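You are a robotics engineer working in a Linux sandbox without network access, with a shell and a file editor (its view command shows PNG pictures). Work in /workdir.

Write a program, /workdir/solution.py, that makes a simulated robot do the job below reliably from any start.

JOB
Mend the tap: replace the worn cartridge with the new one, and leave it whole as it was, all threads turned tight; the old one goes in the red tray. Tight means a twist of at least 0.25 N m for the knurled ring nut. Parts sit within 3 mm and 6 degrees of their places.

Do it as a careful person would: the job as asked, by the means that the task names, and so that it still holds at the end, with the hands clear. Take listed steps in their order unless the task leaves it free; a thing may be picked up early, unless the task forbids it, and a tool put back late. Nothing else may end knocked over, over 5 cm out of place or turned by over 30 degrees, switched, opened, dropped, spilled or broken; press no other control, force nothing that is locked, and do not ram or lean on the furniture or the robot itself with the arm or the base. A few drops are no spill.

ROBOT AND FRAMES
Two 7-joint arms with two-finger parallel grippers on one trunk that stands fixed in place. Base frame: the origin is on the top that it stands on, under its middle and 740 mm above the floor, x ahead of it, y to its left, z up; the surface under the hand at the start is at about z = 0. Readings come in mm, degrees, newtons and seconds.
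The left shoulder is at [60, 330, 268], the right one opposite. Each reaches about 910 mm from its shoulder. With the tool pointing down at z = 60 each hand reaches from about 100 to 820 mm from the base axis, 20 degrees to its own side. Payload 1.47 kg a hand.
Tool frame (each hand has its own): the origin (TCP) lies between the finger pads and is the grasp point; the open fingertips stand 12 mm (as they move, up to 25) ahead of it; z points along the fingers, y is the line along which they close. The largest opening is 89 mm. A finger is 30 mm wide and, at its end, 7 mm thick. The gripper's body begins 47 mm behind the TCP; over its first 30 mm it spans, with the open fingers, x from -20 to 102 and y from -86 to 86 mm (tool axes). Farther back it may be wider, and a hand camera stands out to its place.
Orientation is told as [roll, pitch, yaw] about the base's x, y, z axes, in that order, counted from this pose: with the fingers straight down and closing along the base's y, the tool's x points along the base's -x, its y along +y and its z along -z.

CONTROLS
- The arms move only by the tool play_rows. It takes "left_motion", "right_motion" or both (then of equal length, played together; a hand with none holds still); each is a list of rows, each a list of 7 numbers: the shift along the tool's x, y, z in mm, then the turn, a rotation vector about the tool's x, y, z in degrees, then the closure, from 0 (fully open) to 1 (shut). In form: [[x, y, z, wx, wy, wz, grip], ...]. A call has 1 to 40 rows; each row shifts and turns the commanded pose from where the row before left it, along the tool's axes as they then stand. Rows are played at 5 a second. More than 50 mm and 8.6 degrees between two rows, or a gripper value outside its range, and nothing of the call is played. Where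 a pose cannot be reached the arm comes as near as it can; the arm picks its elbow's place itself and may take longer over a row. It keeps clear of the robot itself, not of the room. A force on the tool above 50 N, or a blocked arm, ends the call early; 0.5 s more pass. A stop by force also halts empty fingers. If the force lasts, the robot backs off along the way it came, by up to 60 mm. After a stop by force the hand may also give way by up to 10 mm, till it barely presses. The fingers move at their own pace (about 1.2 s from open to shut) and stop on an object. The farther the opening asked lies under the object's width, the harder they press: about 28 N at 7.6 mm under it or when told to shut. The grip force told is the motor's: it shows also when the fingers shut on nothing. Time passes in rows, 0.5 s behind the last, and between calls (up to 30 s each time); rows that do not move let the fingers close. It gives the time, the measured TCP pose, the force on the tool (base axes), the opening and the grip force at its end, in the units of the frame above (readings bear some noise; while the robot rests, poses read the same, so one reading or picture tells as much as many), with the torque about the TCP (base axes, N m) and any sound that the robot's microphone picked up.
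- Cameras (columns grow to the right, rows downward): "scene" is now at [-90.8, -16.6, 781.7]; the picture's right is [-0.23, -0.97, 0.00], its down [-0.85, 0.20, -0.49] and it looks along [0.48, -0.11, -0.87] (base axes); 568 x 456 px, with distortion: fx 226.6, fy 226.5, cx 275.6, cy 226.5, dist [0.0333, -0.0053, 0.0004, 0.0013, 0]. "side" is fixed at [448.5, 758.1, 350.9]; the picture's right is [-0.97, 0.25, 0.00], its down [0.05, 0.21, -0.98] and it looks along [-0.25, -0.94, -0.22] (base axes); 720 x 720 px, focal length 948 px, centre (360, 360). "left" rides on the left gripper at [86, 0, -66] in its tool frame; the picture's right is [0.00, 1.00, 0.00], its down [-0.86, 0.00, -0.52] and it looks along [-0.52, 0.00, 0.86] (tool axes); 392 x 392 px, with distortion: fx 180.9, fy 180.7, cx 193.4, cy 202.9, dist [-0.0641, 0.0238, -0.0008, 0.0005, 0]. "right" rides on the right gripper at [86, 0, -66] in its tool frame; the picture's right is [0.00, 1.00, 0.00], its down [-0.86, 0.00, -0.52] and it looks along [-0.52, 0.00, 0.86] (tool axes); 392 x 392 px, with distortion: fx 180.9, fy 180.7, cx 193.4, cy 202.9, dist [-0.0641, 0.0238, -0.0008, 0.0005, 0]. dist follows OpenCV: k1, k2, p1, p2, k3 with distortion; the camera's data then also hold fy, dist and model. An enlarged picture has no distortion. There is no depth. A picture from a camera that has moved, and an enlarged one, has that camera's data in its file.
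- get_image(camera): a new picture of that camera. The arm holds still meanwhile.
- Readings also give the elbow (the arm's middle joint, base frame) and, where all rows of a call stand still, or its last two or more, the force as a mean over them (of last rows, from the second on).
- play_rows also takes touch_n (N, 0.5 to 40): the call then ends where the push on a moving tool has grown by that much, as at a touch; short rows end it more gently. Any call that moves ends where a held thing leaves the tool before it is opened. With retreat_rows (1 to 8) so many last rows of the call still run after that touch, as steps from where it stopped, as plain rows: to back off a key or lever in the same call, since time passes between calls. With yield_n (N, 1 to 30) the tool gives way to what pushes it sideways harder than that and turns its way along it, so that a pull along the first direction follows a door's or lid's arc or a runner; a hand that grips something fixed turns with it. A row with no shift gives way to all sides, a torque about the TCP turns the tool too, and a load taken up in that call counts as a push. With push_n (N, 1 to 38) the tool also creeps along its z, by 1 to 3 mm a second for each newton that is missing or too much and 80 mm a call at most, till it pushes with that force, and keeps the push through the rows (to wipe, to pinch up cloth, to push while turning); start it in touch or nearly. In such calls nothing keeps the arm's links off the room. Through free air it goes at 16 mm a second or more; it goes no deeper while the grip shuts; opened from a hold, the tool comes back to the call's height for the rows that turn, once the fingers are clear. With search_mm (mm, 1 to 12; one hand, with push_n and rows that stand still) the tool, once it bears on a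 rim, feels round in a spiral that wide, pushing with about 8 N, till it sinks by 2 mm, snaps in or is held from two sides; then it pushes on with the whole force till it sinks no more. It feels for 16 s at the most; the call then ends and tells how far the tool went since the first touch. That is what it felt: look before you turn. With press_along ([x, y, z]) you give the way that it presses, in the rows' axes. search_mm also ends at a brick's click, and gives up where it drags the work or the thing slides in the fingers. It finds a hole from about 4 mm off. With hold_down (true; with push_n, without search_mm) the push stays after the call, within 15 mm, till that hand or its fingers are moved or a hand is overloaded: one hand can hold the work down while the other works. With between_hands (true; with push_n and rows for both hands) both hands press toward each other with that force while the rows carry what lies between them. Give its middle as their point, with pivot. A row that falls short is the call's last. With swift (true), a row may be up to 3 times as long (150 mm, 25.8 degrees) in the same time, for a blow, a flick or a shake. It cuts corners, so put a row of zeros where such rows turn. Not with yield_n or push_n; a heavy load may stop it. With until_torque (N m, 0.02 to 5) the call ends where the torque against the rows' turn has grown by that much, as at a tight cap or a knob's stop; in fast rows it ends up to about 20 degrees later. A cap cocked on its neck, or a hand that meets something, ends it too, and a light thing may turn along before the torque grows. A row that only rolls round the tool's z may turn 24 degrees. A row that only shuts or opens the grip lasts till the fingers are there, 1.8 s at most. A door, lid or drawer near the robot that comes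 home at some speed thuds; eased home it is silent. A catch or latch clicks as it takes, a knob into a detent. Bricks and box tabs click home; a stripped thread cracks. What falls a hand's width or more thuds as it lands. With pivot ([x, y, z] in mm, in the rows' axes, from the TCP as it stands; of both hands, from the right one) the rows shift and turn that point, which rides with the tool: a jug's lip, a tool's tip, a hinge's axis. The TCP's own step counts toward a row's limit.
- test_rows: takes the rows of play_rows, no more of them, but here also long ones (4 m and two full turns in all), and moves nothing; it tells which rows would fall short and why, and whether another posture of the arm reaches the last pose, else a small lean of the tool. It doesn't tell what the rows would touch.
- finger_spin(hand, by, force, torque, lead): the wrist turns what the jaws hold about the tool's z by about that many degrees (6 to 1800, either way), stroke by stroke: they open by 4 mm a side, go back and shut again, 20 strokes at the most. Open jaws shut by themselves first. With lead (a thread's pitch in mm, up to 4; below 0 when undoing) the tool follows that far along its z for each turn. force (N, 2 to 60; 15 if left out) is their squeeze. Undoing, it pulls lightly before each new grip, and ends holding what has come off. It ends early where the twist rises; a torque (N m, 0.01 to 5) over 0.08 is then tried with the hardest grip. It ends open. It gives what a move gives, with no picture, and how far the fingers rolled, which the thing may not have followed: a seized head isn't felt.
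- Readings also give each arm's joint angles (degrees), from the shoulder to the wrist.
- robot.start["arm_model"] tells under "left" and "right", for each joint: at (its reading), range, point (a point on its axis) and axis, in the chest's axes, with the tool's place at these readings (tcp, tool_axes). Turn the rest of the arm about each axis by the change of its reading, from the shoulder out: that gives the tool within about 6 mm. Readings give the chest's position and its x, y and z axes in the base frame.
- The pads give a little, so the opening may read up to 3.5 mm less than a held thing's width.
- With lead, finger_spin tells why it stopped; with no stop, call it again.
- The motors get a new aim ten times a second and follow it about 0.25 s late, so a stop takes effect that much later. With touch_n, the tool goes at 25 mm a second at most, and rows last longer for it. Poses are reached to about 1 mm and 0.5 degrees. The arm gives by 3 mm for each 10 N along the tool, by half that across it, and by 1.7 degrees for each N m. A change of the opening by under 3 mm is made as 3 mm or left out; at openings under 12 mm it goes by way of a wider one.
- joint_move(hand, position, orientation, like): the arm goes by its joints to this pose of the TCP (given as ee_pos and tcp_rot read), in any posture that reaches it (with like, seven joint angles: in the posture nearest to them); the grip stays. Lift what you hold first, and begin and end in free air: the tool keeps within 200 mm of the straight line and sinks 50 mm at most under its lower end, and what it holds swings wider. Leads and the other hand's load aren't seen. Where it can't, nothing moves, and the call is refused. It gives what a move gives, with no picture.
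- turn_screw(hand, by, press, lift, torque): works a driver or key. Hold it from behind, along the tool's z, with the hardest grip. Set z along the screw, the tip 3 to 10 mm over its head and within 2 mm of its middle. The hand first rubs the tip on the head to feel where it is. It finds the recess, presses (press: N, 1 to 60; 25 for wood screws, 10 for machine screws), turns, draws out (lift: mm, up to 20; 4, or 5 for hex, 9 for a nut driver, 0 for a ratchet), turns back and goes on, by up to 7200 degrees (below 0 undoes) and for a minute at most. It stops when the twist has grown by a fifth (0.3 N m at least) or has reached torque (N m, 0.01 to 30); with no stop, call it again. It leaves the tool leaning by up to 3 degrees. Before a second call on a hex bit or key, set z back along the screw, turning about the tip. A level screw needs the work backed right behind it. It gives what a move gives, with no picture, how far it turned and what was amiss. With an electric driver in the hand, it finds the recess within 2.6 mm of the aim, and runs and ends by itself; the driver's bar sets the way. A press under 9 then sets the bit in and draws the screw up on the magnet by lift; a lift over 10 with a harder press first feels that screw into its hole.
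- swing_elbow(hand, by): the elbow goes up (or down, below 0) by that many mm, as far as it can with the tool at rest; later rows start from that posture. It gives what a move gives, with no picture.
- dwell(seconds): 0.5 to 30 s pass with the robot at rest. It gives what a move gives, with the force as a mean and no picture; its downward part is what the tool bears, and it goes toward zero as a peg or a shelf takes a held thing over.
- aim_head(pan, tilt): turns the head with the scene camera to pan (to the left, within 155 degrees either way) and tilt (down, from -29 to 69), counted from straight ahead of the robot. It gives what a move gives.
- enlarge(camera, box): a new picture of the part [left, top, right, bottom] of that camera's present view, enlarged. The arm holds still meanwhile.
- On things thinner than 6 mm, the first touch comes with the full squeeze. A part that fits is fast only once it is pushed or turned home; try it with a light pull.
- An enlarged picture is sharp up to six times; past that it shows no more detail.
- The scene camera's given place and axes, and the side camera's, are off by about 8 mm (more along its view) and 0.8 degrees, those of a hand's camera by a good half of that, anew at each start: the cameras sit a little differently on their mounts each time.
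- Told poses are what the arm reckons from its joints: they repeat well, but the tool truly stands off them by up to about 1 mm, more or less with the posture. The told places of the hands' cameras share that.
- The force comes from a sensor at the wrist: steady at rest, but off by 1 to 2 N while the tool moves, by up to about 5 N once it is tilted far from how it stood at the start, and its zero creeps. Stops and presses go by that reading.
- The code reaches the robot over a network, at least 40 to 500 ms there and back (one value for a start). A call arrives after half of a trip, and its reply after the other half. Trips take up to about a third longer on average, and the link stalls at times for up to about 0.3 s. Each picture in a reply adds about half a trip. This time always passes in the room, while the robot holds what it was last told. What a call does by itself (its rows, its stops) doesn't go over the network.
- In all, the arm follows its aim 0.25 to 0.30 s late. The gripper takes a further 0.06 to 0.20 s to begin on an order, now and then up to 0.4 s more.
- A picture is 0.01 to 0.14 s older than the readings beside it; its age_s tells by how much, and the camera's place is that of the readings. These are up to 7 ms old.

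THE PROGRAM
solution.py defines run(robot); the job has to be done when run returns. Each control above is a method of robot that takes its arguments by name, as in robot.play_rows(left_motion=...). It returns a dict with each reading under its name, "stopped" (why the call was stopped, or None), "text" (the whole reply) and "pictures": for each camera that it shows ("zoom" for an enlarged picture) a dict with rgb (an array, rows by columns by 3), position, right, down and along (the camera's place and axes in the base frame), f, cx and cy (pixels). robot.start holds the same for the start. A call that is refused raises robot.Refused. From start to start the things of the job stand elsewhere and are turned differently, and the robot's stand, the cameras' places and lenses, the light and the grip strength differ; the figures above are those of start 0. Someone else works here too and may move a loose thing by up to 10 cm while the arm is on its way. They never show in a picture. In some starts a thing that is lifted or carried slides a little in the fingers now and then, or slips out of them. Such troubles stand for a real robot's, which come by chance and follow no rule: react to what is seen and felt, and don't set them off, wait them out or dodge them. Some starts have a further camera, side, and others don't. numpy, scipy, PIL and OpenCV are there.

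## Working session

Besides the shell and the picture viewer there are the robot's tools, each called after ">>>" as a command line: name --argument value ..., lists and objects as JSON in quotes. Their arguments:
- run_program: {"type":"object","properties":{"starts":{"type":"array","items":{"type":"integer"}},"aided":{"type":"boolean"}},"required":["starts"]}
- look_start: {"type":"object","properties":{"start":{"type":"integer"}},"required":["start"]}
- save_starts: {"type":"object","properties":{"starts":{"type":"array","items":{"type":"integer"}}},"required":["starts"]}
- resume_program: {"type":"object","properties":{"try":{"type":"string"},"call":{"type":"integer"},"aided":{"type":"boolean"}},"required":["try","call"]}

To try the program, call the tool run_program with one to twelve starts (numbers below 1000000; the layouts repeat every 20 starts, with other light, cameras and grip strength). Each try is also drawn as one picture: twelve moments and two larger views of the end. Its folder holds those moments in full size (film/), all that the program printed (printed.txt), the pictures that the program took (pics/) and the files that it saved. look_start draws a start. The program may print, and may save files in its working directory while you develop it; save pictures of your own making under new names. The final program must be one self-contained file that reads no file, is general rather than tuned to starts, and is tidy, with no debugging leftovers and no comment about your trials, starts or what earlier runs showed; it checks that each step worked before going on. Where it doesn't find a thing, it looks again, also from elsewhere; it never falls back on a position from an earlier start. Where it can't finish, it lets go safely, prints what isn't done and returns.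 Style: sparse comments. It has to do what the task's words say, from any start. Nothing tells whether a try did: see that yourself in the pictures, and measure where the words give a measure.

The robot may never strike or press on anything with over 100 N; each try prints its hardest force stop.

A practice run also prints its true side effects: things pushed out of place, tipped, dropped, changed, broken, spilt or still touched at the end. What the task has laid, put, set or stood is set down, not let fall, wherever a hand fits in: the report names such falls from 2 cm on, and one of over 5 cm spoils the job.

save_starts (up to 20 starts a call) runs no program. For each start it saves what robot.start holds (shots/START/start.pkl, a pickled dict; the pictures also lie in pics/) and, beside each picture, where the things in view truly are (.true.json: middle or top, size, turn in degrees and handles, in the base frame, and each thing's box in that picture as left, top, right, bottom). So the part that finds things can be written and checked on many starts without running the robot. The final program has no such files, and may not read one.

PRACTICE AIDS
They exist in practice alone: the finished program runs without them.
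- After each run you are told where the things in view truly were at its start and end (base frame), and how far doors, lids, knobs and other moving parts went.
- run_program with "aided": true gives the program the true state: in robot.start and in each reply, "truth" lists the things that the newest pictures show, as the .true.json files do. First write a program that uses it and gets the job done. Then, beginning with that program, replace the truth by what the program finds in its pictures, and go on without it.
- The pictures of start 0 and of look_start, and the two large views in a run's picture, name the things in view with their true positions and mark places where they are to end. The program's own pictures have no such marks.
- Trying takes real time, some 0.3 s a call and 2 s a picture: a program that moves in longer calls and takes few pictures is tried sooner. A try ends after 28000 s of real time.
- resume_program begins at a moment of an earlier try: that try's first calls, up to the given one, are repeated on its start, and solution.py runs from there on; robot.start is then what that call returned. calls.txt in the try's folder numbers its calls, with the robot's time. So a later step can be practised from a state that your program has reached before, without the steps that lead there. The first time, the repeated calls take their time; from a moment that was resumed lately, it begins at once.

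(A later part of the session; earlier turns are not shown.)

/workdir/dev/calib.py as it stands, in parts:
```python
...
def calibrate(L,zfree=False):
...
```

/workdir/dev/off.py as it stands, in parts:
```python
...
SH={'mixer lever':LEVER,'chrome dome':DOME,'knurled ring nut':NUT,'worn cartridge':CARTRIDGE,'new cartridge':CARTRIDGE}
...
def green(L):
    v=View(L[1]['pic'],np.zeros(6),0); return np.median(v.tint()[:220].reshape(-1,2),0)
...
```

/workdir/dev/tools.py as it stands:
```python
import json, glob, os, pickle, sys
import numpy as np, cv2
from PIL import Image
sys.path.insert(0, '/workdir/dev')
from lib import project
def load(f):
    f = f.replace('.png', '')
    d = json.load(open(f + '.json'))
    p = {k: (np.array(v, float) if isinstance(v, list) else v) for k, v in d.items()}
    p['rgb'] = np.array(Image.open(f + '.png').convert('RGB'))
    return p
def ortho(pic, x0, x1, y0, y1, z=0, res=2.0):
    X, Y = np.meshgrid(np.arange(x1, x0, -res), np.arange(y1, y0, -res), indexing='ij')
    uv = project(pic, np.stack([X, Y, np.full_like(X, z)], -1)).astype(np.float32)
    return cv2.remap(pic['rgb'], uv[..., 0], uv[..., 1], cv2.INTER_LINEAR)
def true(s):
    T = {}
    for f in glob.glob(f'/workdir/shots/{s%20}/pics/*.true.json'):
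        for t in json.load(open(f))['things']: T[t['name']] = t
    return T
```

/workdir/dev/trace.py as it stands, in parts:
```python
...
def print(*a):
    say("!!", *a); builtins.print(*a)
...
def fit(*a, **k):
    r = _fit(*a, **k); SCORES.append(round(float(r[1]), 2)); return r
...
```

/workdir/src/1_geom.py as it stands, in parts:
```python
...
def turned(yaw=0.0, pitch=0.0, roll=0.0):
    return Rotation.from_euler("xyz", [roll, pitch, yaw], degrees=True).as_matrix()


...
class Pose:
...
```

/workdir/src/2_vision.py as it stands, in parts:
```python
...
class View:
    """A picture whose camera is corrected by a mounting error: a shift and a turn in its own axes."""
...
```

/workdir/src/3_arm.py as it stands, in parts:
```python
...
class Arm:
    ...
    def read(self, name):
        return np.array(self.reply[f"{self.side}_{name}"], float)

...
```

View /workdir/runs/019_start7/film.png

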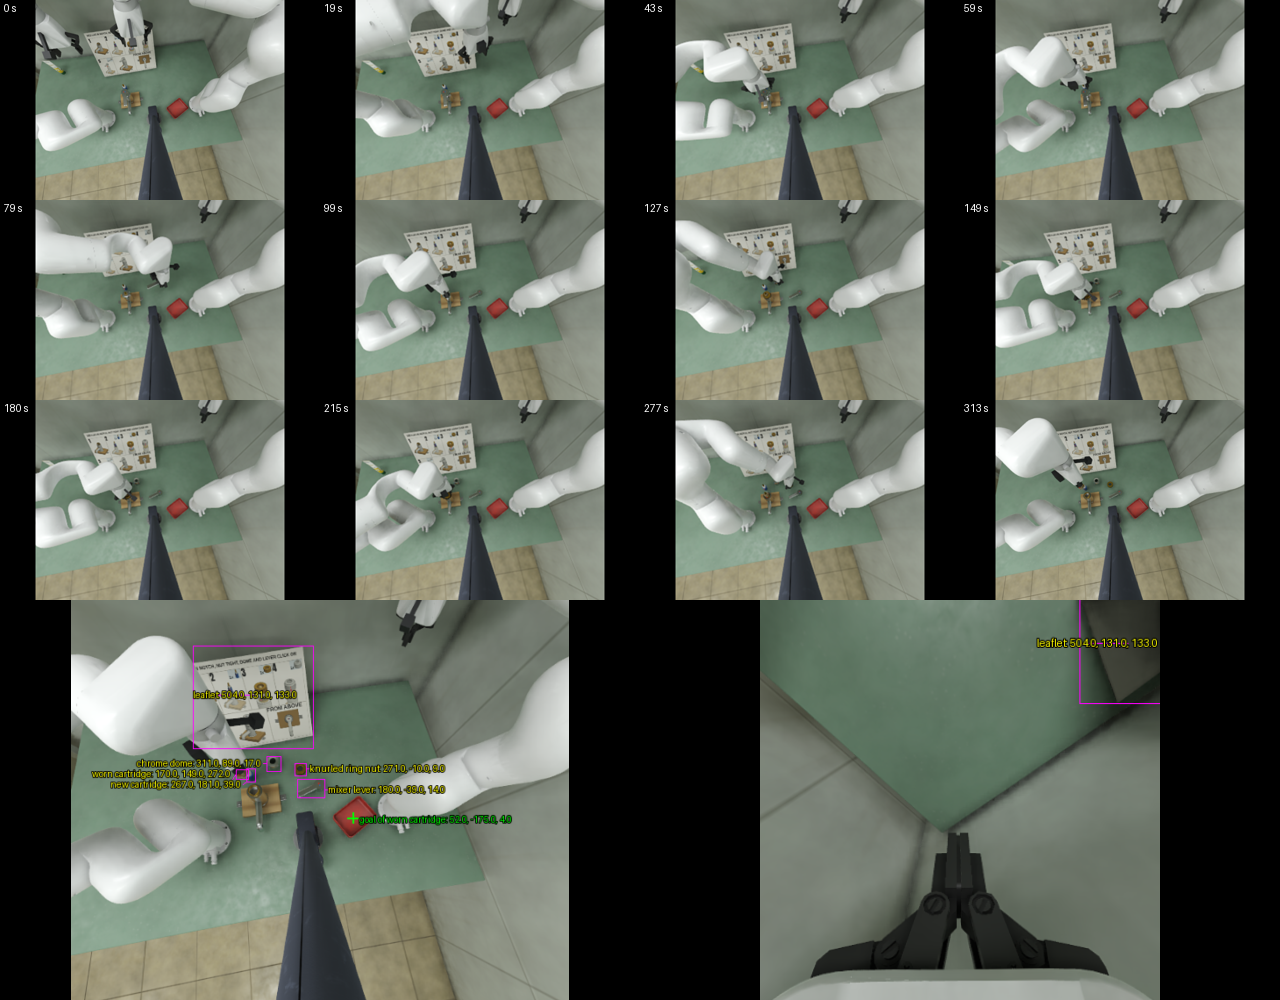

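```bash
cd /workdir; cat > /tmp/t.py <<'EOF'
exec(open('/workdir/dev/off.py').read())
import calib
res={}
for run in sorted(glob.glob('runs/016_*')):
    L=pickle.load(open(run+'/log.pkl','rb')); x,tap,n,e=calib.calibrate(L); g=green(L)
    for r in L:
        tests={'before mixer lever':[('mixer lever',1)],'before chrome dome':[('chrome dome',1),('mixer lever',0)],'before nut':[('knurled ring nut',1),('chrome dome',0)],'before old':[('worn cartridge',1),('knurled ring nut',0)],'new in':[('new cartridge',1),('knurled ring nut',0)],'nut on':[('knurled ring nut',1),('chrome dome',0)],'on chrome dome':[('chrome dome',1),('mixer lever',0)]}.get(r['tag'],[])
        for name,there in tests:
            v=View(r['zoom'],x[:6],g); seat={'mixer lever':144,'chrome dome':105,'knurled ring nut':108}.get(name,82)
            hs=range(0,360,15) if 'lever' in name else [180]
            p,s=fit([v],SH[name],[Pose((*x[6:8],seat+21),turned(h)) for h in hs],(0,0,21),'zc' if 'lever' in name else 'z')
            res.setdefault((name,there,r['tag']),[]).append((round(float(s),2),round(float(p.origin[2]-seat),1)))
for k,v in sorted(res.items()): print(k,*v)
EOF
python3 /tmp/t.py
```

```text
('chrome dome', 0, 'before nut') (0.16, 2.1) (0.17, 1.7) (0.18, 2.5) (0.17, 2.0) (0.17, 2.5) (0.16, 1.8) (0.18, 2.8) (0.16, 2.3) (0.19, 11.7) (0.2, 2.7) (0.16, 4.1) (0.4, -10.4)
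('chrome dome', 0, 'nut on') (0.16, 2.6) (0.17, 3.0) (0.44, -10.5) (0.4, -11.2) (0.4, -10.9) (0.38, -10.8) (0.14, 4.2)
('chrome dome', 1, 'before chrome dome') (0.55, -0.1) (0.58, 0.0) (0.54, -0.1) (0.53, -0.0) (0.58, 0.4) (0.51, -0.2) (0.57, 0.6) (0.56, -0.3) (0.46, -0.4) (0.56, -0.0) (0.51, -0.3) (0.55, -0.0)
('chrome dome', 1, 'on chrome dome') (0.56, 0.3) (0.56, -0.1) (0.51, -0.2) (0.51, -0.5) (0.49, -0.3) (0.59, -0.4) (0.49, -0.4)
('knurled ring nut', 0, 'before old') (0.14, 7.1) (0.15, 6.6) (0.14, 6.3) (0.15, 6.4) (0.11, 7.0) (0.15, 11.0) (0.16, 7.8) (0.15, 7.8) (0.18, 7.2)
('knurled ring nut', 0, 'new in') (0.18, -1.7) (0.17, -1.6) (0.13, 2.0) (0.2, 10.6) (0.23, -12.9) (0.21, 11.2) (0.16, 1.6) (0.19, 7.0)
('knurled ring nut', 1, 'before nut') (0.56, -0.5) (0.54, -0.4) (0.54, -0.9) (0.55, -0.2) (0.55, -0.3) (0.55, -0.9) (0.53, -0.7) (0.56, 0.5) (0.55, 0.3) (0.54, 0.1) (0.56, 0.0) (0.61, -0.6)
('knurled ring nut', 1, 'nut on') (0.56, -0.3) (0.52, -0.4) (0.52, 0.4) (0.55, -0.6) (0.55, -0.6) (0.57, 0.1) (0.54, -1.4)
('mixer lever', 0, 'before chrome dome') (0.05, 15.9) (0.05, 48.7) (0.04, 47.5) (0.04, 48.9) (0.04, 46.0) (0.04, 50.3) (0.04, 44.6) (0.09, 11.4) (0.05, 50.3) (0.04, 48.3) (0.02, 44.0) (0.03, 4.2)
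('mixer lever', 0, 'on chrome dome') (0.04, 47.9) (0.04, 41.3) (0.06, 20.0) (0.04, 44.6) (0.04, 52.5) (0.04, 48.0) (0.08, -7.9)
('mixer lever', 1, 'before mixer lever') (0.61, -0.3) (0.62, -0.2) (0.56, 0.3) (0.63, -0.1) (0.59, 0.2) (0.62, -0.0) (0.56, 0.2) (0.57, -0.2) (0.62, -0.2) (0.62, 0.0) (0.59, -0.2) (0.58, 0.5)
('new cartridge', 1, 'new in') (0.65, -0.4) (0.68, 0.4) (0.65, 1.8) (0.64, -0.2) (0.62, 0.7) (0.64, 0.1) (0.63, 0.5) (0.62, -0.4)
('worn cartridge', 1, 'before old') (0.58, -0.1) (0.6, 0.3) (0.53, -0.2) (0.59, -0.3) (0.6, 0.0) (0.58, -0.3) (0.6, 0.5) (0.56, 0.2) (0.6, 0.4)
```

```bash
cd /workdir && ls -la . src dev && cat mk && cat src/1_geom.py
```

```text
.:
total 96
drwxr-xr-x  8 agent agent  4096 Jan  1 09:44 .
drwxr-xr-x 22 root  root   4096 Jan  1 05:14 ..
drwxr-xr-x  2 agent agent  4096 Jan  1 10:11 dev
-rw-r--r--  1 agent agent   810 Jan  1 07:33 lm.py
-rwxr-xr-x  1 agent agent   118 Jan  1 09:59 mk
-rw-r--r--  1 agent agent   715 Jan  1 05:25 mont.py
drwxr-xr-x  2 agent agent  4096 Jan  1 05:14 pics
drwxr-xr-x 56 agent agent  4096 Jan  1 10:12 runs
drwxr-xr-x 22 agent agent  4096 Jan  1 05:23 shots
-rw-r--r--  1 agent agent   568 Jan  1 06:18 show.py
-rw-r--r--  1 agent agent 48739 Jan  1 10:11 solution.py
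drwxr-xr-x  2 agent agent  4096 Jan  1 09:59 src
drwxr-xr-x  3 agent agent  4096 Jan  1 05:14 start0

dev:
total 116
drwxr-xr-x 2 agent agent  4096 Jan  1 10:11 .
drwxr-xr-x 8 agent agent  4096 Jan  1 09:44 ..
-rw-r--r-- 1 agent agent 11029 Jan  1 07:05 a1.py
-rw-r--r-- 1 agent agent 12918 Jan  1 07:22 a2.py
-rw-r--r-- 1 agent agent 13212 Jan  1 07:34 a3.py
-rw-r--r-- 1 agent agent  2257 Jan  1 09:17 calib.py
-rw-r--r-- 1 agent agent  1541 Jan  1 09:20 e1.py
-rw-r--r-- 1 agent agent  1530 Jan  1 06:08 e2.py
-rw-r--r-- 1 agent agent   727 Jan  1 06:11 e3.py
-rw-r--r-- 1 agent agent   864 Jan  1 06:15 e4.py
-rw-r--r-- 1 agent agent  1636 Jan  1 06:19 e5.py
-rw-r--r-- 1 agent agent  1592 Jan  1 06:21 e6.py
-rw-r--r-- 1 agent agent  1191 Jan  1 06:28 e7.py
-rw-r--r-- 1 agent agent  1819 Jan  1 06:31 e8.py
-rw-r--r-- 1 agent agent   868 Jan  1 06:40 e9.py
-rw-r--r-- 1 agent agent  3822 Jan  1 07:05 lib.py
-rw-r--r-- 1 agent agent  1234 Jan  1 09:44 off.py
-rw-r--r-- 1 agent agent   842 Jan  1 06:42 tools.py
-rw-r--r-- 1 agent agent  5291 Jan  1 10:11 trace.py
-rw-r--r-- 1 agent agent  2105 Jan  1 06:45 world.py

src:
total 60
drwxr-xr-x 2 agent agent  4096 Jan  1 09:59 .
drwxr-xr-x 8 agent agent  4096 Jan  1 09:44 ..
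-rw-r--r-- 1 agent agent  5964 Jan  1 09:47 1_geom.py
-rw-r--r-- 1 agent agent  7144 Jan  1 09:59 2_vision.py
-rw-r--r-- 1 agent agent  5793 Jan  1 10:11 3_arm.py
-rw-r--r-- 1 agent agent 10779 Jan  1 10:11 4_bench.py
-rw-r--r-- 1 agent agent 13768 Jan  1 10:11 6_job.py
#!/bin/sh
cd /workdir; cat src/*.py "$@" > solution.py; python3 -c "import ast;ast.parse(open('solution.py').read())"
"""Replace a mixer tap's cartridge with the left arm and its hand camera. Units: mm, degrees, N."""
import itertools
import math

import cv2
import numpy as np
from scipy import ndimage
from scipy.optimize import least_squares, minimize
from scipy.spatial.transform import Rotation

UP = np.array([0.0, 0.0, 1.0])
FLAT = np.array([1.0, 1.0, 0.0])


class Mishap(Exception):
    """A step went wrong and may be tried again."""


class GiveUp(Exception):
    """The job cannot be finished."""


# Geometry

def unit(angle):
    angle = np.radians(angle)
    return np.stack([np.cos(angle), np.sin(angle), 0 * angle], -1)


def bearing(vector):
    return math.degrees(math.atan2(vector[1], vector[0]))


def wrap(angle):
    return (angle + 180) % 360 - 180


def span(vector):
    return np.linalg.norm(np.asarray(vector)[..., :2], axis=-1)


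def turned(yaw=0.0, pitch=0.0, roll=0.0):
    return Rotation.from_euler("xyz", [roll, pitch, yaw], degrees=True).as_matrix()


def lattice(xs, ys, zs):
    return np.stack(np.meshgrid(xs, ys, zs, indexing="ij"), -1).reshape(-1, 3).astype(float)


def around(reach, step):
    return step * np.arange(-(reach // step), reach // step + 1)


class Pose:
    def __init__(self, origin, axes=np.eye(3)):
        self.origin, self.axes = np.array(origin, float), axes

    def __call__(self, points):
        return self.origin + np.asarray(points) @ self.axes.T

    def __matmul__(self, other):
        return Pose(self(other.origin), self.axes @ other.axes)

    def inverse(self):
        return Pose(-self.origin @ self.axes, self.axes.T)

    @property
    def heading(self):
        return bearing(self.axes[:, 0])

    @property
    def tilt(self):
        return math.degrees(math.acos(np.clip(self.axes[2, 2], -1, 1)))


class Solid:
    """A box between two corners in a frame, or the upright cylinder inside that box."""

    def __init__(self, pose, low, high, cylinder=False):
        self.pose, self.back, self.cylinder = pose, pose.inverse(), cylinder
        self.low, self.high = np.array(low, float), np.array(high, float)

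    @classmethod
    def post(cls, pose, radius, height):
        return cls(pose, (-radius, -radius, 0), (radius, radius, height), True)

    def gap(self, points):
        local = self.back(points)
        out = np.maximum(self.low - local, local - self.high)
        if self.cylinder:
            out = np.stack([span(local) - self.high[0], out[..., 2]], -1)
        return np.linalg.norm(np.maximum(out, 0), axis=-1) + np.minimum(out.max(-1), 0)

    def corners(self):
        if self.cylinder:
            ring = self.high[0] * unit(np.arange(0, 360, 30))
            return self.pose(np.vstack([ring, ring + self.high[2] * UP]))
        return self.pose(lattice(*zip(self.low, self.high)))


class Shape:
    """A turned part: its (radius, height) profile, plus a handle along x and painted dots."""

    def __init__(self, profile, handle=None, dots=()):
        self.profile, self.dots = np.array(profile, float), dots
        self.radius, self.height = self.profile.max(0)
        self.handle = Solid(Pose((0, 0, 0)), *handle) if handle else None
        section = cv2.fillPoly(np.zeros((400, 160), np.uint8), [np.int32(4 * self.profile + [0, 8])], 1)
        self.section = cv2.erode(section, np.ones((5, 5), np.uint8)) > 0

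    def solids(self, pose):
        solids = [Solid.post(pose, self.radius, self.height)]
        return solids + ([Solid(pose, self.handle.low, self.handle.high)] if self.handle else [])

    def corners(self, pose):
        return np.vstack([solid.corners() for solid in self.solids(pose)])

    def contains(self, points):
        rows = np.clip(4 * points[..., 2] + 8, 0, 399).astype(int)
        inside = self.section[rows, np.clip(4 * span(points), 0, 159).astype(int)]
        return inside | (self.handle.gap(points) < -0.5) if self.handle else inside

    def outline(self, eye):
        """Points on the edges that an eye sees, and the edges' directions, in the part's frame."""
        points, directions, lines = [], [], []
        rings = [(0, r, h) for r, h in self.profile if r > 0] + list(self.dots)
        for side, radius, height in rings:
            angles = np.linspace(0, 360, max(14, int(2.5 * radius)), endpoint=False)
            points.append(radius * unit(angles) + [0, side, height])
            directions.append(unit(angles + 90))
        for (r0, h0), (r1, h1) in zip(self.profile, self.profile[1:]):
            if h0 - h1 > 5 and abs(r0 - r1) < 1 and span(eye) > r0 > 0:
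                for sign in (-1, 1):
                    rim = r0 * unit(bearing(eye) + sign * math.degrees(math.acos(r0 / span(eye))))
                    lines.append((rim + h0 * UP, rim + h1 * UP))
        if self.handle:
            lines += [(a, b) for a, b in itertools.combinations(self.handle.corners(), 2)
                      if np.count_nonzero(a - b) == 1 and max(a[0], b[0]) > 2 * self.radius]
        for a, b in lines:
            length = np.linalg.norm(b - a)
            points.append(np.linspace(a, b, int(length / 3) + 3)[1:-1])
            directions.append(np.tile((b - a) / length, (len(points[-1]), 1)))
        points, directions = np.vstack(points), np.vstack(directions)
        rays = (eye - points) / np.linalg.norm(eye - points, axis=1, keepdims=True)
        seen = ~self.contains(points + rays * np.geomspace(1, 90, 40)[:, None, None]).any(0)
        return points[seen], directions[seen]


LEVER = Shape([(0, 27), (18.9, 27), (21.1, 22.3), (21.1, 15.4), (20.9, 0), (0, 0)],
              handle=((18, -10, 19), (88, 10, 26.5)), dots=((4, 2.8, 27), (-4, 2.8, 27)))
DOME = Shape([(11.9, 32.9), (22.4, 30.5), (26.1, 23.8), (25.7, 0), (23.5, 0), (23.5, 23), (21, 29)])
NUT = Shape([(12.5, 17.8), (22.2, 17.6), (22.2, 0), (19, 0), (19, 15), (11.7, 16.4)])
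CARTRIDGE = Shape([(0, 77.8), (4.2, 77.8), (5.1, 76.5), (5.1, 55.6), (10, 55.6), (11.1, 54), (11.1, 40),
                   (14.9, 40), (14.9, 1.6), (0, 0)])
```

```bash
cd /workdir && cat src/2_vision.py
```

```text
# Vision

class View:
    """A picture whose camera is corrected by a mounting error: a shift and a turn in its own axes."""

    def __init__(self, picture, error, green):
        self.picture, self.green = picture, green
        axes = np.array([picture["right"], picture["down"], picture["along"]], float).T
        self.camera = Pose(picture["position"], axes) @ Pose(error[:3], turned(*error[:2:-1]))
        self.eye, self.axes = self.camera.origin, self.camera.axes
        self.fields = {}

    def project(self, points):
        local = (np.asarray(points) - self.eye) @ self.axes
        depth = np.maximum(local[..., 2], 1)
        x, y = np.clip(local[..., 0] / depth, -2, 2), np.clip(local[..., 1] / depth, -2, 2)
        if "dist" in self.picture:
            k1, k2, p1, p2, k3 = self.picture["dist"]
            r2 = x * x + y * y
            gain = 1 + r2 * (k1 + r2 * (k2 + r2 * k3))
            x, y = (x * gain + 2 * p1 * x * y + p2 * (r2 + 2 * x * x),
                    y * gain + 2 * p2 * x * y + p1 * (r2 + 2 * y * y))
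        f = self.picture["f"]
        return np.stack([f * x + self.picture["cx"], self.picture.get("fy", f) * y + self.picture["cy"]], -1)

    def scale(self, point):
        return self.picture["f"] / ((point - self.eye) @ self.axes[:, 2])

    def sample(self, image, points):
        """Values of an image under a two-dimensional array of points; zero outside the picture."""
        return cv2.remap(np.float32(image), np.float32(self.project(points)), None, cv2.INTER_LINEAR)

    def logs(self, blur):
        return np.log(cv2.GaussianBlur(np.float32(self.picture["rgb"]), (0, 0), blur) + 8)

    def tint(self):
        logs = self.logs(0.8)
        return np.dstack([logs[..., 0] - logs[..., 1], logs[..., 2] - logs[..., 1]]) - self.green

    def colour(self, name):
        red, blue = np.moveaxis(self.tint(), -1, 0)
        return {"table": np.hypot(red, blue) < 0.09,
                "paper": np.hypot(red - 0.15, blue - 0.12) < 0.09,
                "wood": (abs(red - 0.33) < 0.13) & (abs(blue + 0.22) < 0.18),
                "red": (red > 0.45) & (blue > -0.15),
                "blue": blue - red > 0.35,
                "brass": (blue < -0.45) & (red > 0.1)}[name]

    def edges(self, blur):
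        """Edge direction as a unit vector at twice its angle, so that light and dark sides agree."""
        if blur not in self.fields:
            logs = self.logs(1.4)
            gx, gy = cv2.Sobel(logs, -1, 1, 0) / 8, cv2.Sobel(logs, -1, 0, 1) / 8
            xx, yy, xy = (gx * gx).sum(2), (gy * gy).sum(2), (gx * gy).sum(2)
            field = np.dstack([yy - xx, -2 * xy]) / (xx + yy + 0.03 ** 2)[..., None]
            self.fields[blur] = cv2.GaussianBlur(field, (0, 0), blur)
        return self.fields[blur]

    def agreement(self, outline, pose, shifts, blur):
        """How well the picture's edges follow an outline at a pose, for each of the shifts."""
        points = pose(outline[0])
        along = self.project(points + 0.1 * outline[1] @ pose.axes.T) - self.project(points)
        angle = 2 * np.arctan2(along[:, 1], along[:, 0])
        found = self.sample(self.edges(blur), points + shifts[:, None])
        return (found[..., 0] @ np.cos(angle) + found[..., 1] @ np.sin(angle)) / len(points)


def fit(views, shape, guesses, reach, free="xy"):
    """The pose near the guesses that fits the views best, and its score from 0 to 1.

    free names what is refined: shifts along x, y, z and turns a, b, c about them.
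    """
    def outlines(pose):
        return [shape.outline(pose.inverse()(view.eye)) for view in views]

    def scores(lines, pose, shifts, blur):
        return np.mean([v.agreement(line, pose, shifts, blur) for v, line in zip(views, lines)], 0)

    def varied(pose, values):
        change = np.zeros(6)
        change[["xyzabc".index(name) for name in free]] = values
        turn = Rotation.from_rotvec(np.radians(2 * change[3:])).as_matrix()
        return Pose(pose.origin + change[:3], turn @ pose.axes)

    def refine(pose):
        for blur, size in ((coarse, step), (0.8, 0.5)):
            lines = outlines(pose)
            simplex = size * np.vstack([np.zeros(len(free)), np.eye(len(free))])
            best = minimize(lambda x: -scores(lines, varied(pose, x), np.zeros((1, 3)), blur)[0], simplex[0],
                            method="Nelder-Mead", options=dict(initial_simplex=simplex, xatol=0.05, fatol=1e-3))
            pose = varied(pose, best.x)
        return pose, -best.fun

    step, coarse = (1.5, 2.5) if max(reach) <= 12 else (2.5, 5)
    shifts = lattice(*(around(r, step) for r in reach))
    rough = []
    for guess in guesses:
        values = scores(outlines(guess), guess, shifts, coarse)
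        rough.append((Pose(guess.origin + shifts[values.argmax()], guess.axes), values.max()))
    rough.sort(key=lambda item: -item[1])
    return max((refine(pose) for pose, _ in rough[:4]), key=lambda item: item[1])


def find_lug(view, pose):
    """The cartridge's pose turned so that x points at its red lug, or None if no lug shows."""
    lug = lattice((15.5, 16.7, 17.8), np.linspace(-2.2, 2.2, 7), (32, 35, 38, 40))
    points = np.array([pose(lug @ turned(angle).T) for angle in range(360)])
    red = view.sample(np.clip(view.tint()[..., 0] / 0.5, 0, 1) * ~view.colour("brass"), points).mean(1)
    contrast = red - np.maximum(np.roll(red, 25), np.roll(red, -25))
    peak = int(ndimage.gaussian_filter1d(contrast, 2, mode="wrap").argmax())
    return Pose(pose.origin, pose.axes @ turned(peak)) if contrast[peak] > 0.35 else None


class Plan:
    """Colours of several views laid on a level plane."""

    STEP = 4
    XS, YS = np.arange(-100, 800, STEP), np.arange(-500, 700, STEP)

    def __init__(self, views, height):
        self.views = views
        self.points = lattice(self.XS, self.YS, [height]).reshape(len(self.XS), len(self.YS), 3)

    def layer(self, colour):
        return np.max([view.sample(view.colour(colour), self.points) for view in self.views], 0)

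    def match(self, patches, headings, region, least):
        """The pose at which patches (colour, weight, x0, x1, half width) collect most, or None if too little."""
        offsets = around(260, self.STEP)
        window = lattice(offsets, offsets, [0]).reshape(len(offsets), len(offsets), 3)
        layers = {colour: self.layer(colour) for colour, *_ in patches}
        allowed, best = region.gap(self.points) <= 0, (None, least)
        for heading in headings:
            x, y = window @ unit(heading), window @ unit(heading + 90)
            total = 0
            for colour, weight, x0, x1, half in patches:
                kernel = np.float32((x > x0) & (x < x1) & (abs(y) < half))
                total = total + cv2.filter2D(layers[colour], -1, kernel * weight / kernel.sum())
            total = np.where(allowed, total, -1)
            if total.max() > best[1]:
                near = ndimage.label(total > total.max() - 0.01)[0]
                place = self.points[near == near.flat[total.argmax()]].mean(0) * FLAT
                best = Pose(place, turned(heading)), total.max()
        return best[0]
```

```bash
cd /workdir && cat src/3_arm.py
```

```text
# Arms. A stance is a hand's place with its yaw, pitch and roll; the yaw counts whole turns of the wrist.
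# A hand's frame is its tool frame turned upright, so that its camera stands out along -x.

TOOL = np.diag([-1.0, 1.0, -1.0])
SHOULDER = np.array([60.0, 330.0, 0.0])
EYE = np.array([-86.0, 0.0, 66.0])
WIDEST = 88.8
FINGERTIPS = 25


def stance(point, yaw, pitch=0.0):
    return np.array([*point, yaw, pitch, 0.0])


def frame(place):
    return Pose(place[:3], turned(*place[3:]))


def raised(place, by):
    return place + stance(by * UP, 0)


def carried(place, old, new):
    """A stance moved along with a thing that went from an old pose to a new one."""
    change = new @ old.inverse()
    return stance(change(place[:3]), place[3] + change.heading, place[4])


def easy_yaw(point):
    """The yaw at which the left wrist stands in the middle of its range."""
    return 180 + bearing(point[:3] - SHOULDER)


def hull(opening):
    """Points on a hand, its camera and its wrist, in the hand's frame."""
    blocks = ((-20, 20, 45, [47]), (-38, 38, 50, [77, 120, 160]), (-104, -70, 20, [47, 75, 100]),
              (-50, 50, 50, [200, 250]))
    points = [lattice(np.linspace(x0, x1, 3), np.linspace(-y, y, 4), zs) for x0, x1, y, zs in blocks]
    for out, z in ((0, -24), (12, -24), (12, -5), (24, 22), (21, 42), (42, 42), (42, 77)):
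        points.append(lattice((-15, 0, 15), (-opening / 2 - out, opening / 2 + out), [z]))
    return np.vstack(points)


class Arm:
    def __init__(self, robot, side):
        self.robot, self.side, self.reply = robot, side, robot.start
        self.opening, self.sounds = self.width, ""
        self.aim = np.zeros(6)
        if side == "left":
            self.aim[3] = easy_yaw(self.position) + self.read("joint angles")[6]
        self.aim = self.measured

    def read(self, name):
        return np.array(self.reply[f"{self.side}_{name}"], float)

    @property
    def position(self):
        return self.read("ee_pos")

    @property
    def force(self):
        return self.read("contact_force")

    @property
    def width(self):
        return float(self.read("gripper_width"))

    @property
    def measured(self):
        roll, pitch, yaw = self.read("tcp_rot")
        return np.array([*self.position, self.aim[3] + wrap(yaw - self.aim[3]), pitch, roll])

    @property
    def hand(self):
        return frame(self.measured)

    def call(self, control, **arguments):
        reply = getattr(self.robot, control)(**arguments)
        self.reply = {**self.reply, **reply}
        self.sounds += reply["text"].partition("heard:")[2].split("\n")[0]
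        return reply

    def rows(self, start, goal, step, turn):
        change = goal - start
        count = math.ceil(max(np.linalg.norm(change[:3]) / step, np.abs(change[3:]).sum() / turn, 1))
        frames = [frame(place) for place in np.linspace(start, goal, count + 1)]
        moves = [before.inverse() @ after for before, after in zip(frames, frames[1:])]
        return [[*TOOL @ move.origin, *TOOL @ Rotation.from_matrix(move.axes).as_rotvec(degrees=True),
                 1 - self.opening / WIDEST] for move in moves]

    def can_follow(self, places):
        legs = zip([self.aim, *places], places)
        rows = [row for start, goal in legs for row in self.rows(start, goal, 120, 45)]
        return "fall short" not in self.robot.test_rows(**{f"{self.side}_motion": rows})["text"]

    def move(self, goal, step=35, turn=8, hold=0, **guard):
        """Go straight to a stance. True if the guard, a touch or a twist, ended the move."""
        rows = self.rows(self.aim, goal, step, turn) + self.rows(goal, goal, step, turn) * hold
        for first in range(0, len(rows), 40):
            reply = self.call("play_rows", **{f"{self.side}_motion": rows[first:first + 40]}, **guard)
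            self.aim = self.aim + (goal - self.aim) * min(1, 40 / (len(rows) - first))
            if reply["stopped"]:
                self.aim = self.measured
                if guard and "asked" in reply["stopped"]:
                    return True
                if "left the tool" in reply["stopped"] and self.opening > 0:
                    return self.move(goal, step, turn, hold, **guard)
                raise Mishap(reply["stopped"])
        return False

    def reach(self, goal, within=0.5, **pace):
        """Go to a stance in free air, and correct by the readings."""
        self.move(goal, hold=1, **pace)
        for _ in range(2):
            if np.abs(self.measured - goal).max() < within:
                return
            self.aim = self.measured
            self.move(goal, hold=1, **pace)
        if np.abs(self.measured - goal).max() > within + 2:
            self.aim = self.measured
            raise Mishap("the arm fell short")

    def rest(self, rows=1):
        self.move(self.aim, hold=rows - 1)

    def jaws(self, opening):
        self.opening = min(opening, WIDEST)
        self.rest(3)

    def bear(self, height, limit, zero):
        """Push or pull toward a height in small steps, giving way sideways, up to a force or a sound."""
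        way, heard = np.sign(height - self.position[2]), self.sounds
        for _ in range(45):
            force = self.force - zero
            if way * (height - self.position[2]) < 0.3 or abs(force[2]) > limit or self.sounds != heard:
                return
            self.move(self.aim + stance(0.1 * force * FLAT + 2 * way * UP, 0), hold=2)

    def relax(self):
        self.move(self.measured, hold=1)

    def raise_elbow(self):
        """Bring the left elbow back over the line from shoulder to hand when it has drifted sideways."""
        if abs((self.read("elbow") - SHOULDER) @ unit(easy_yaw(self.position) + 90)) > 70:
            self.call("swing_elbow", hand=self.side, by=150)
```

```bash
cd /workdir && cat src/4_bench.py
```

```text
# The bench

CEILING = 330
CRUISE = 100
OUTLOOKS = ((300, 100, 20), (230, -20, 0), (260, -60, 200), (330, 220, 200), (420, -20, 110), (400, 250, 60))
BOARD = (("wood", 2, -56, 56, 65), ("wood", -1.5, -80, 80, 90))
TRAY = (("red", 2, -66, 66, 51), ("red", -1.7, -86, 86, 71))
LEAFLET = (("paper", 1, 0, 30, 210), ("table", 1, -30, -4, 240), ("table", -3, 0, 30, 210), ("table", 2, 0, 30, 250))
BLUE_BODY = (("blue", 1, -12, 12, 12),)
BASE = Pose((0, 0, 0))
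ROBOT = (Solid.post(Pose(SHOULDER), 66, 340), Solid.post(Pose(SHOULDER * [1, -1, 1]), 66, 340),
         Solid.post(BASE, 54, 45), Solid(BASE, (-80, -28, 0), (80, 28, 110)), Solid(BASE, (-95, -25, 0), (15, 25, 800)))


class Part:
    """seat: height of its foot on the tap. grip: height of the TCP over its foot. width: what the jaws then read.

    facing: for a part that must point along the spout, its best heading in the hand.
    tips: the opening with which the fingertips press on its top.
    """

    def __init__(self, name, shape, seat, grip, width, facing=None, tips=4):
        self.name, self.shape, self.seat, self.grip, self.width = name, shape, seat, grip, width
        self.facing, self.tips, self.opening, self.pose = facing, tips, width + 19, None


class Bench:
    """What is known of the work place, and how the left hand gets about in it and looks at it."""

    def __init__(self, robot):
        self.arm, self.other_arm = Arm(robot, "left"), Arm(robot, "right")
        self.lever = Part("lever", LEVER, 144, 23, 41.6, facing=0, tips=12)
        self.dome = Part("dome", DOME, 105, 26, 51.3, tips=26)
        self.nut = Part("ring nut", NUT, 108, 24, 44.4)
        self.worn = Part("worn cartridge", CARTRIDGE, 82, 67, 21.7)
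        self.new = Part("new cartridge", CARTRIDGE, 82, 67, 21.7, facing=165)
        self.parts = (self.lever, self.dome, self.nut, self.worn, self.new)
        self.tap = self.tray = self.leaflet = self.held = self.hold = self.lens = self.green = self.plan = None
        self.error = np.zeros(6)

    def seat(self, part):
        return self.tap @ Pose(part.seat * UP)

    def on_tap(self, point):
        return span(point[:3] - self.tap.origin) < 8

    def solids(self, part=None, tap=True):
        """All known things but the part; without tap, not the tap and what is on it either."""
        solids = list(ROBOT)
        if self.leaflet:
            solids.append(Solid(self.leaflet @ Pose((-10, 0, 0), turned(pitch=27)), (0, -225, -100), (200, 225, 305)))
        if self.tray:
            solids += [Solid(self.tray @ Pose((0, 0, 0), turned(side)), (x - 6, -y - 5, 0), (x + 6, y + 5, 25))
                       for side, x, y in ((0, 64, 50), (90, 49, 65), (180, 64, 50), (270, 49, 65))]
        if self.tap and tap:
            solids += [Solid(self.tap, (-57, -86, 0), (57, 86, 16)), Solid.post(self.tap, 26, 117),
                       Solid(self.tap, (0, -12, 40), (124, 12, 82))]
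        for other in self.parts:
            if other.pose and other not in (part, self.held) and (tap or not self.on_tap(other.pose.origin)):
                solids += other.shape.solids(other.pose)
        return solids

    def room(self, points, part=None, tap=True):
        """The least gap between known things and each row of points."""
        return np.min([solid.gap(points).min(-1) for solid in self.solids(part, tap)], 0)

    def travel(self, goal, onward=()):
        """Go up, across and down to a stance, past all known things. False if there is no such way."""
        arm, start, ways = self.arm, self.arm.aim, []
        body = hull(max(arm.opening, arm.width))
        if self.held:
            body = np.vstack([body, self.held.shape.corners(self.hold)])
        heights = np.linspace(max(start[2], goal[2]), max(start[2], CEILING), 16)
        for middle in ((start + goal) / 2, np.r_[start[:3], goal[3:]], np.r_[goal[:3], start[3:]]):
            path = np.vstack([np.linspace(start, middle, 8), np.linspace(middle, goal, 8)])
            swept = np.vstack([frame(raised(place, -place[2]))(body) for place in path])
            for height in heights:
                high = height + swept[:, 2].min() > CRUISE or span(goal - start) < 25
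                if high and self.room(swept + height * UP) > 10:
                    ways.append([raised(place, height - place[2]) for place in (start, middle, goal)])
                    break
        for rise, middle, over in sorted(ways, key=lambda way: way[0][2] // 40):
            if arm.can_follow([rise, middle, over, goal, *onward]):
                straight = np.allclose(middle, (rise + over) / 2)
                for place in [rise, over] if straight else [rise, middle, over]:
                    if np.abs(place - arm.aim).max() > 1:
                        arm.move(place, step=self.pace)
                arm.raise_elbow()
                arm.reach(goal, within=1.5, step=self.pace)
                return True
        return False

    @property
    def pace(self):
        return 15 if self.held else 35

    def approach(self, options, lift, part):
        """Travel to a height over the best of some (stance, cost) options that has room and is in reach."""
        body, ranked = hull(part.opening), []
        for goal, cost in options:
            strain = abs(goal[3] - easy_yaw(goal))
            if strain < 165:
                room = self.room(frame(goal)(body), part, tap=not self.on_tap(goal))
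                if room > 4:
                    ranked.append((cost + 3 * max(0, 35 - room) + 0.05 * strain + max(0, strain - 130), goal))
        for _, goal in sorted(ranked, key=lambda item: item[0])[:12]:
            if self.travel(raised(goal, lift), [goal]):
                return goal
        raise Mishap("the hand has no room")

    def view(self, picture):
        return View(picture, self.error, self.green)

    def look(self):
        picture = self.arm.call("get_image", camera="left")["pictures"]["left"]
        self.lens = picture, self.arm.hand
        if self.green is None:
            self.green = np.median(View(picture, self.error, 0).tint()[:220], (0, 1))
        return self.view(picture)

    def zoom(self, centre, half):
        """An enlarged view of so many mm round a point."""
        picture, hand = self.lens
        view, point = self.view(picture), hand(self.arm.hand.inverse()(centre))
        size = min(picture["rgb"].shape[:2])
        half = int(np.clip(half * view.scale(point), 20, size // 2))
        x, y = (int(np.clip(value, half, size - half)) for value in view.project(point))
        reply = self.arm.call("enlarge", camera="left", box=[x - half, y - half, x + half, y + half])
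        return self.view(reply["pictures"]["zoom"])

    def sight(self, part, guess, reach, free="xy", view=None):
        """The part's pose near a guess as the camera sees it now, or None."""
        view = view or self.zoom(guess(part.shape.height / 2 * UP), 45 + reach[0] / 2)
        turns, free = ((-8, 0, 8), free + "c") if part is self.lever else ((0,), free)
        pose, score = fit([view], part.shape, [Pose(guess.origin, turned(t) @ guess.axes) for t in turns], reach, free)
        return pose if score > 0.3 else None

    def sweep(self):
        """Wide views of the bench, one more each time."""
        views = []
        for x, y, yaw in OUTLOOKS:
            if self.travel(stance((x, y, CEILING), yaw)):
                views.append(self.look())
                yield views

    def stow_other_arm(self, side):
        arm = self.other_arm
        arm.opening = 0
        if arm.aim[1] > -60:
            arm.move(stance((470, -60, CEILING), -15))
        arm.move(stance((470, side, CEILING), -40))

    def survey(self):
        """Find the tap, the leaflet, the tray and the new cartridge."""
        for arm in (self.other_arm, self.arm):
            arm.move(raised(arm.aim, CEILING - arm.aim[2]))
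            if arm is self.other_arm:
                self.stow_other_arm(-260)
        for views in self.sweep():
            if len(views) >= 3 and self.lay_out(views):
                break
        if not (self.tap and self.tray):
            raise GiveUp("the tap or the tray was not found")
        self.stow_other_arm(np.clip(self.tap.origin[1] - 510, -420, -260))
        self.calibrate()
        self.lay_out([self.view(view.picture) for view in views], tap=self.tap)
        for part in (self.lever, self.dome, self.nut, self.worn):
            part.pose = self.seat(part)

    def lay_out(self, views, tap=None):
        self.plan = Plan(views, 0)
        self.leaflet = self.plan.match(LEAFLET, range(-45, 46, 3), Solid(BASE, (200, -250, -1), (700, 550, 50)), 1.5)
        before = self.leaflet or Pose((700, 0, 0))
        region = Solid(before, (-650, -600, -1), (-20, 600, 50))
        self.tap = tap or Plan(views, 15).match(BOARD, range(150, 211, 6), region, 0.6)
        self.tray = Plan(views, 14).match(TRAY, range(0, 180, 10), region, 0.6)
        self.new.pose = Plan(views, 22).match(BLUE_BODY, [0], region, 0.6)
        return self.leaflet and self.tap and self.tray and self.new.pose

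    def calibrate(self):
        """Find the tap's axis and the camera's mounting error from the lever, seen from all round."""
        def misfit(values):
            seat = Pose((*values[6:8], self.lever.seat), turned(values[8]))
            misses = [values[:3] / 5, values[3:6] / 0.6]
            for picture, seen in sightings:
                camera = View(picture, values[:6], 0).camera
                pose = camera @ seen
                miss = (pose(top) - seat(top)) @ camera.axes
                ray = seen(top) / np.linalg.norm(seen(top))
                misses += [np.cross(miss, ray) / 0.3, [miss @ ray / 2, wrap(pose.heading - seat.heading) / 0.8]]
            return np.concatenate(misses)

        top, sightings, easy = self.lever.shape.height * UP, [], easy_yaw(self.tap.origin)
        values = np.r_[self.error, self.tap.origin[:2], self.tap.heading]
        for height, turn in ((285, 110), (210, 110), (210, 40), (210, -40), (210, -110), (285, -110), (250, 0)):
            self.lever.pose = self.seat(self.lever)
            if not self.travel(stance(self.tap(height * UP), easy + turn)):
                continue
            reach = (6, 6, 6) if sightings else (25, 25, 10)
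            view = self.zoom(self.lever.pose(top / 2), 45 + reach[0])
            pose = self.sight(self.lever, self.lever.pose, reach, "xyz", view)
            if pose:
                sightings.append((view.picture, view.camera.inverse() @ pose))
                values = least_squares(misfit, values, loss="soft_l1").x
                self.error, self.tap = values[:6], Pose((*values[6:8], 0), turned(values[8]))
        if len(sightings) < 4:
            raise GiveUp("the tap's lever was not seen well enough")
```

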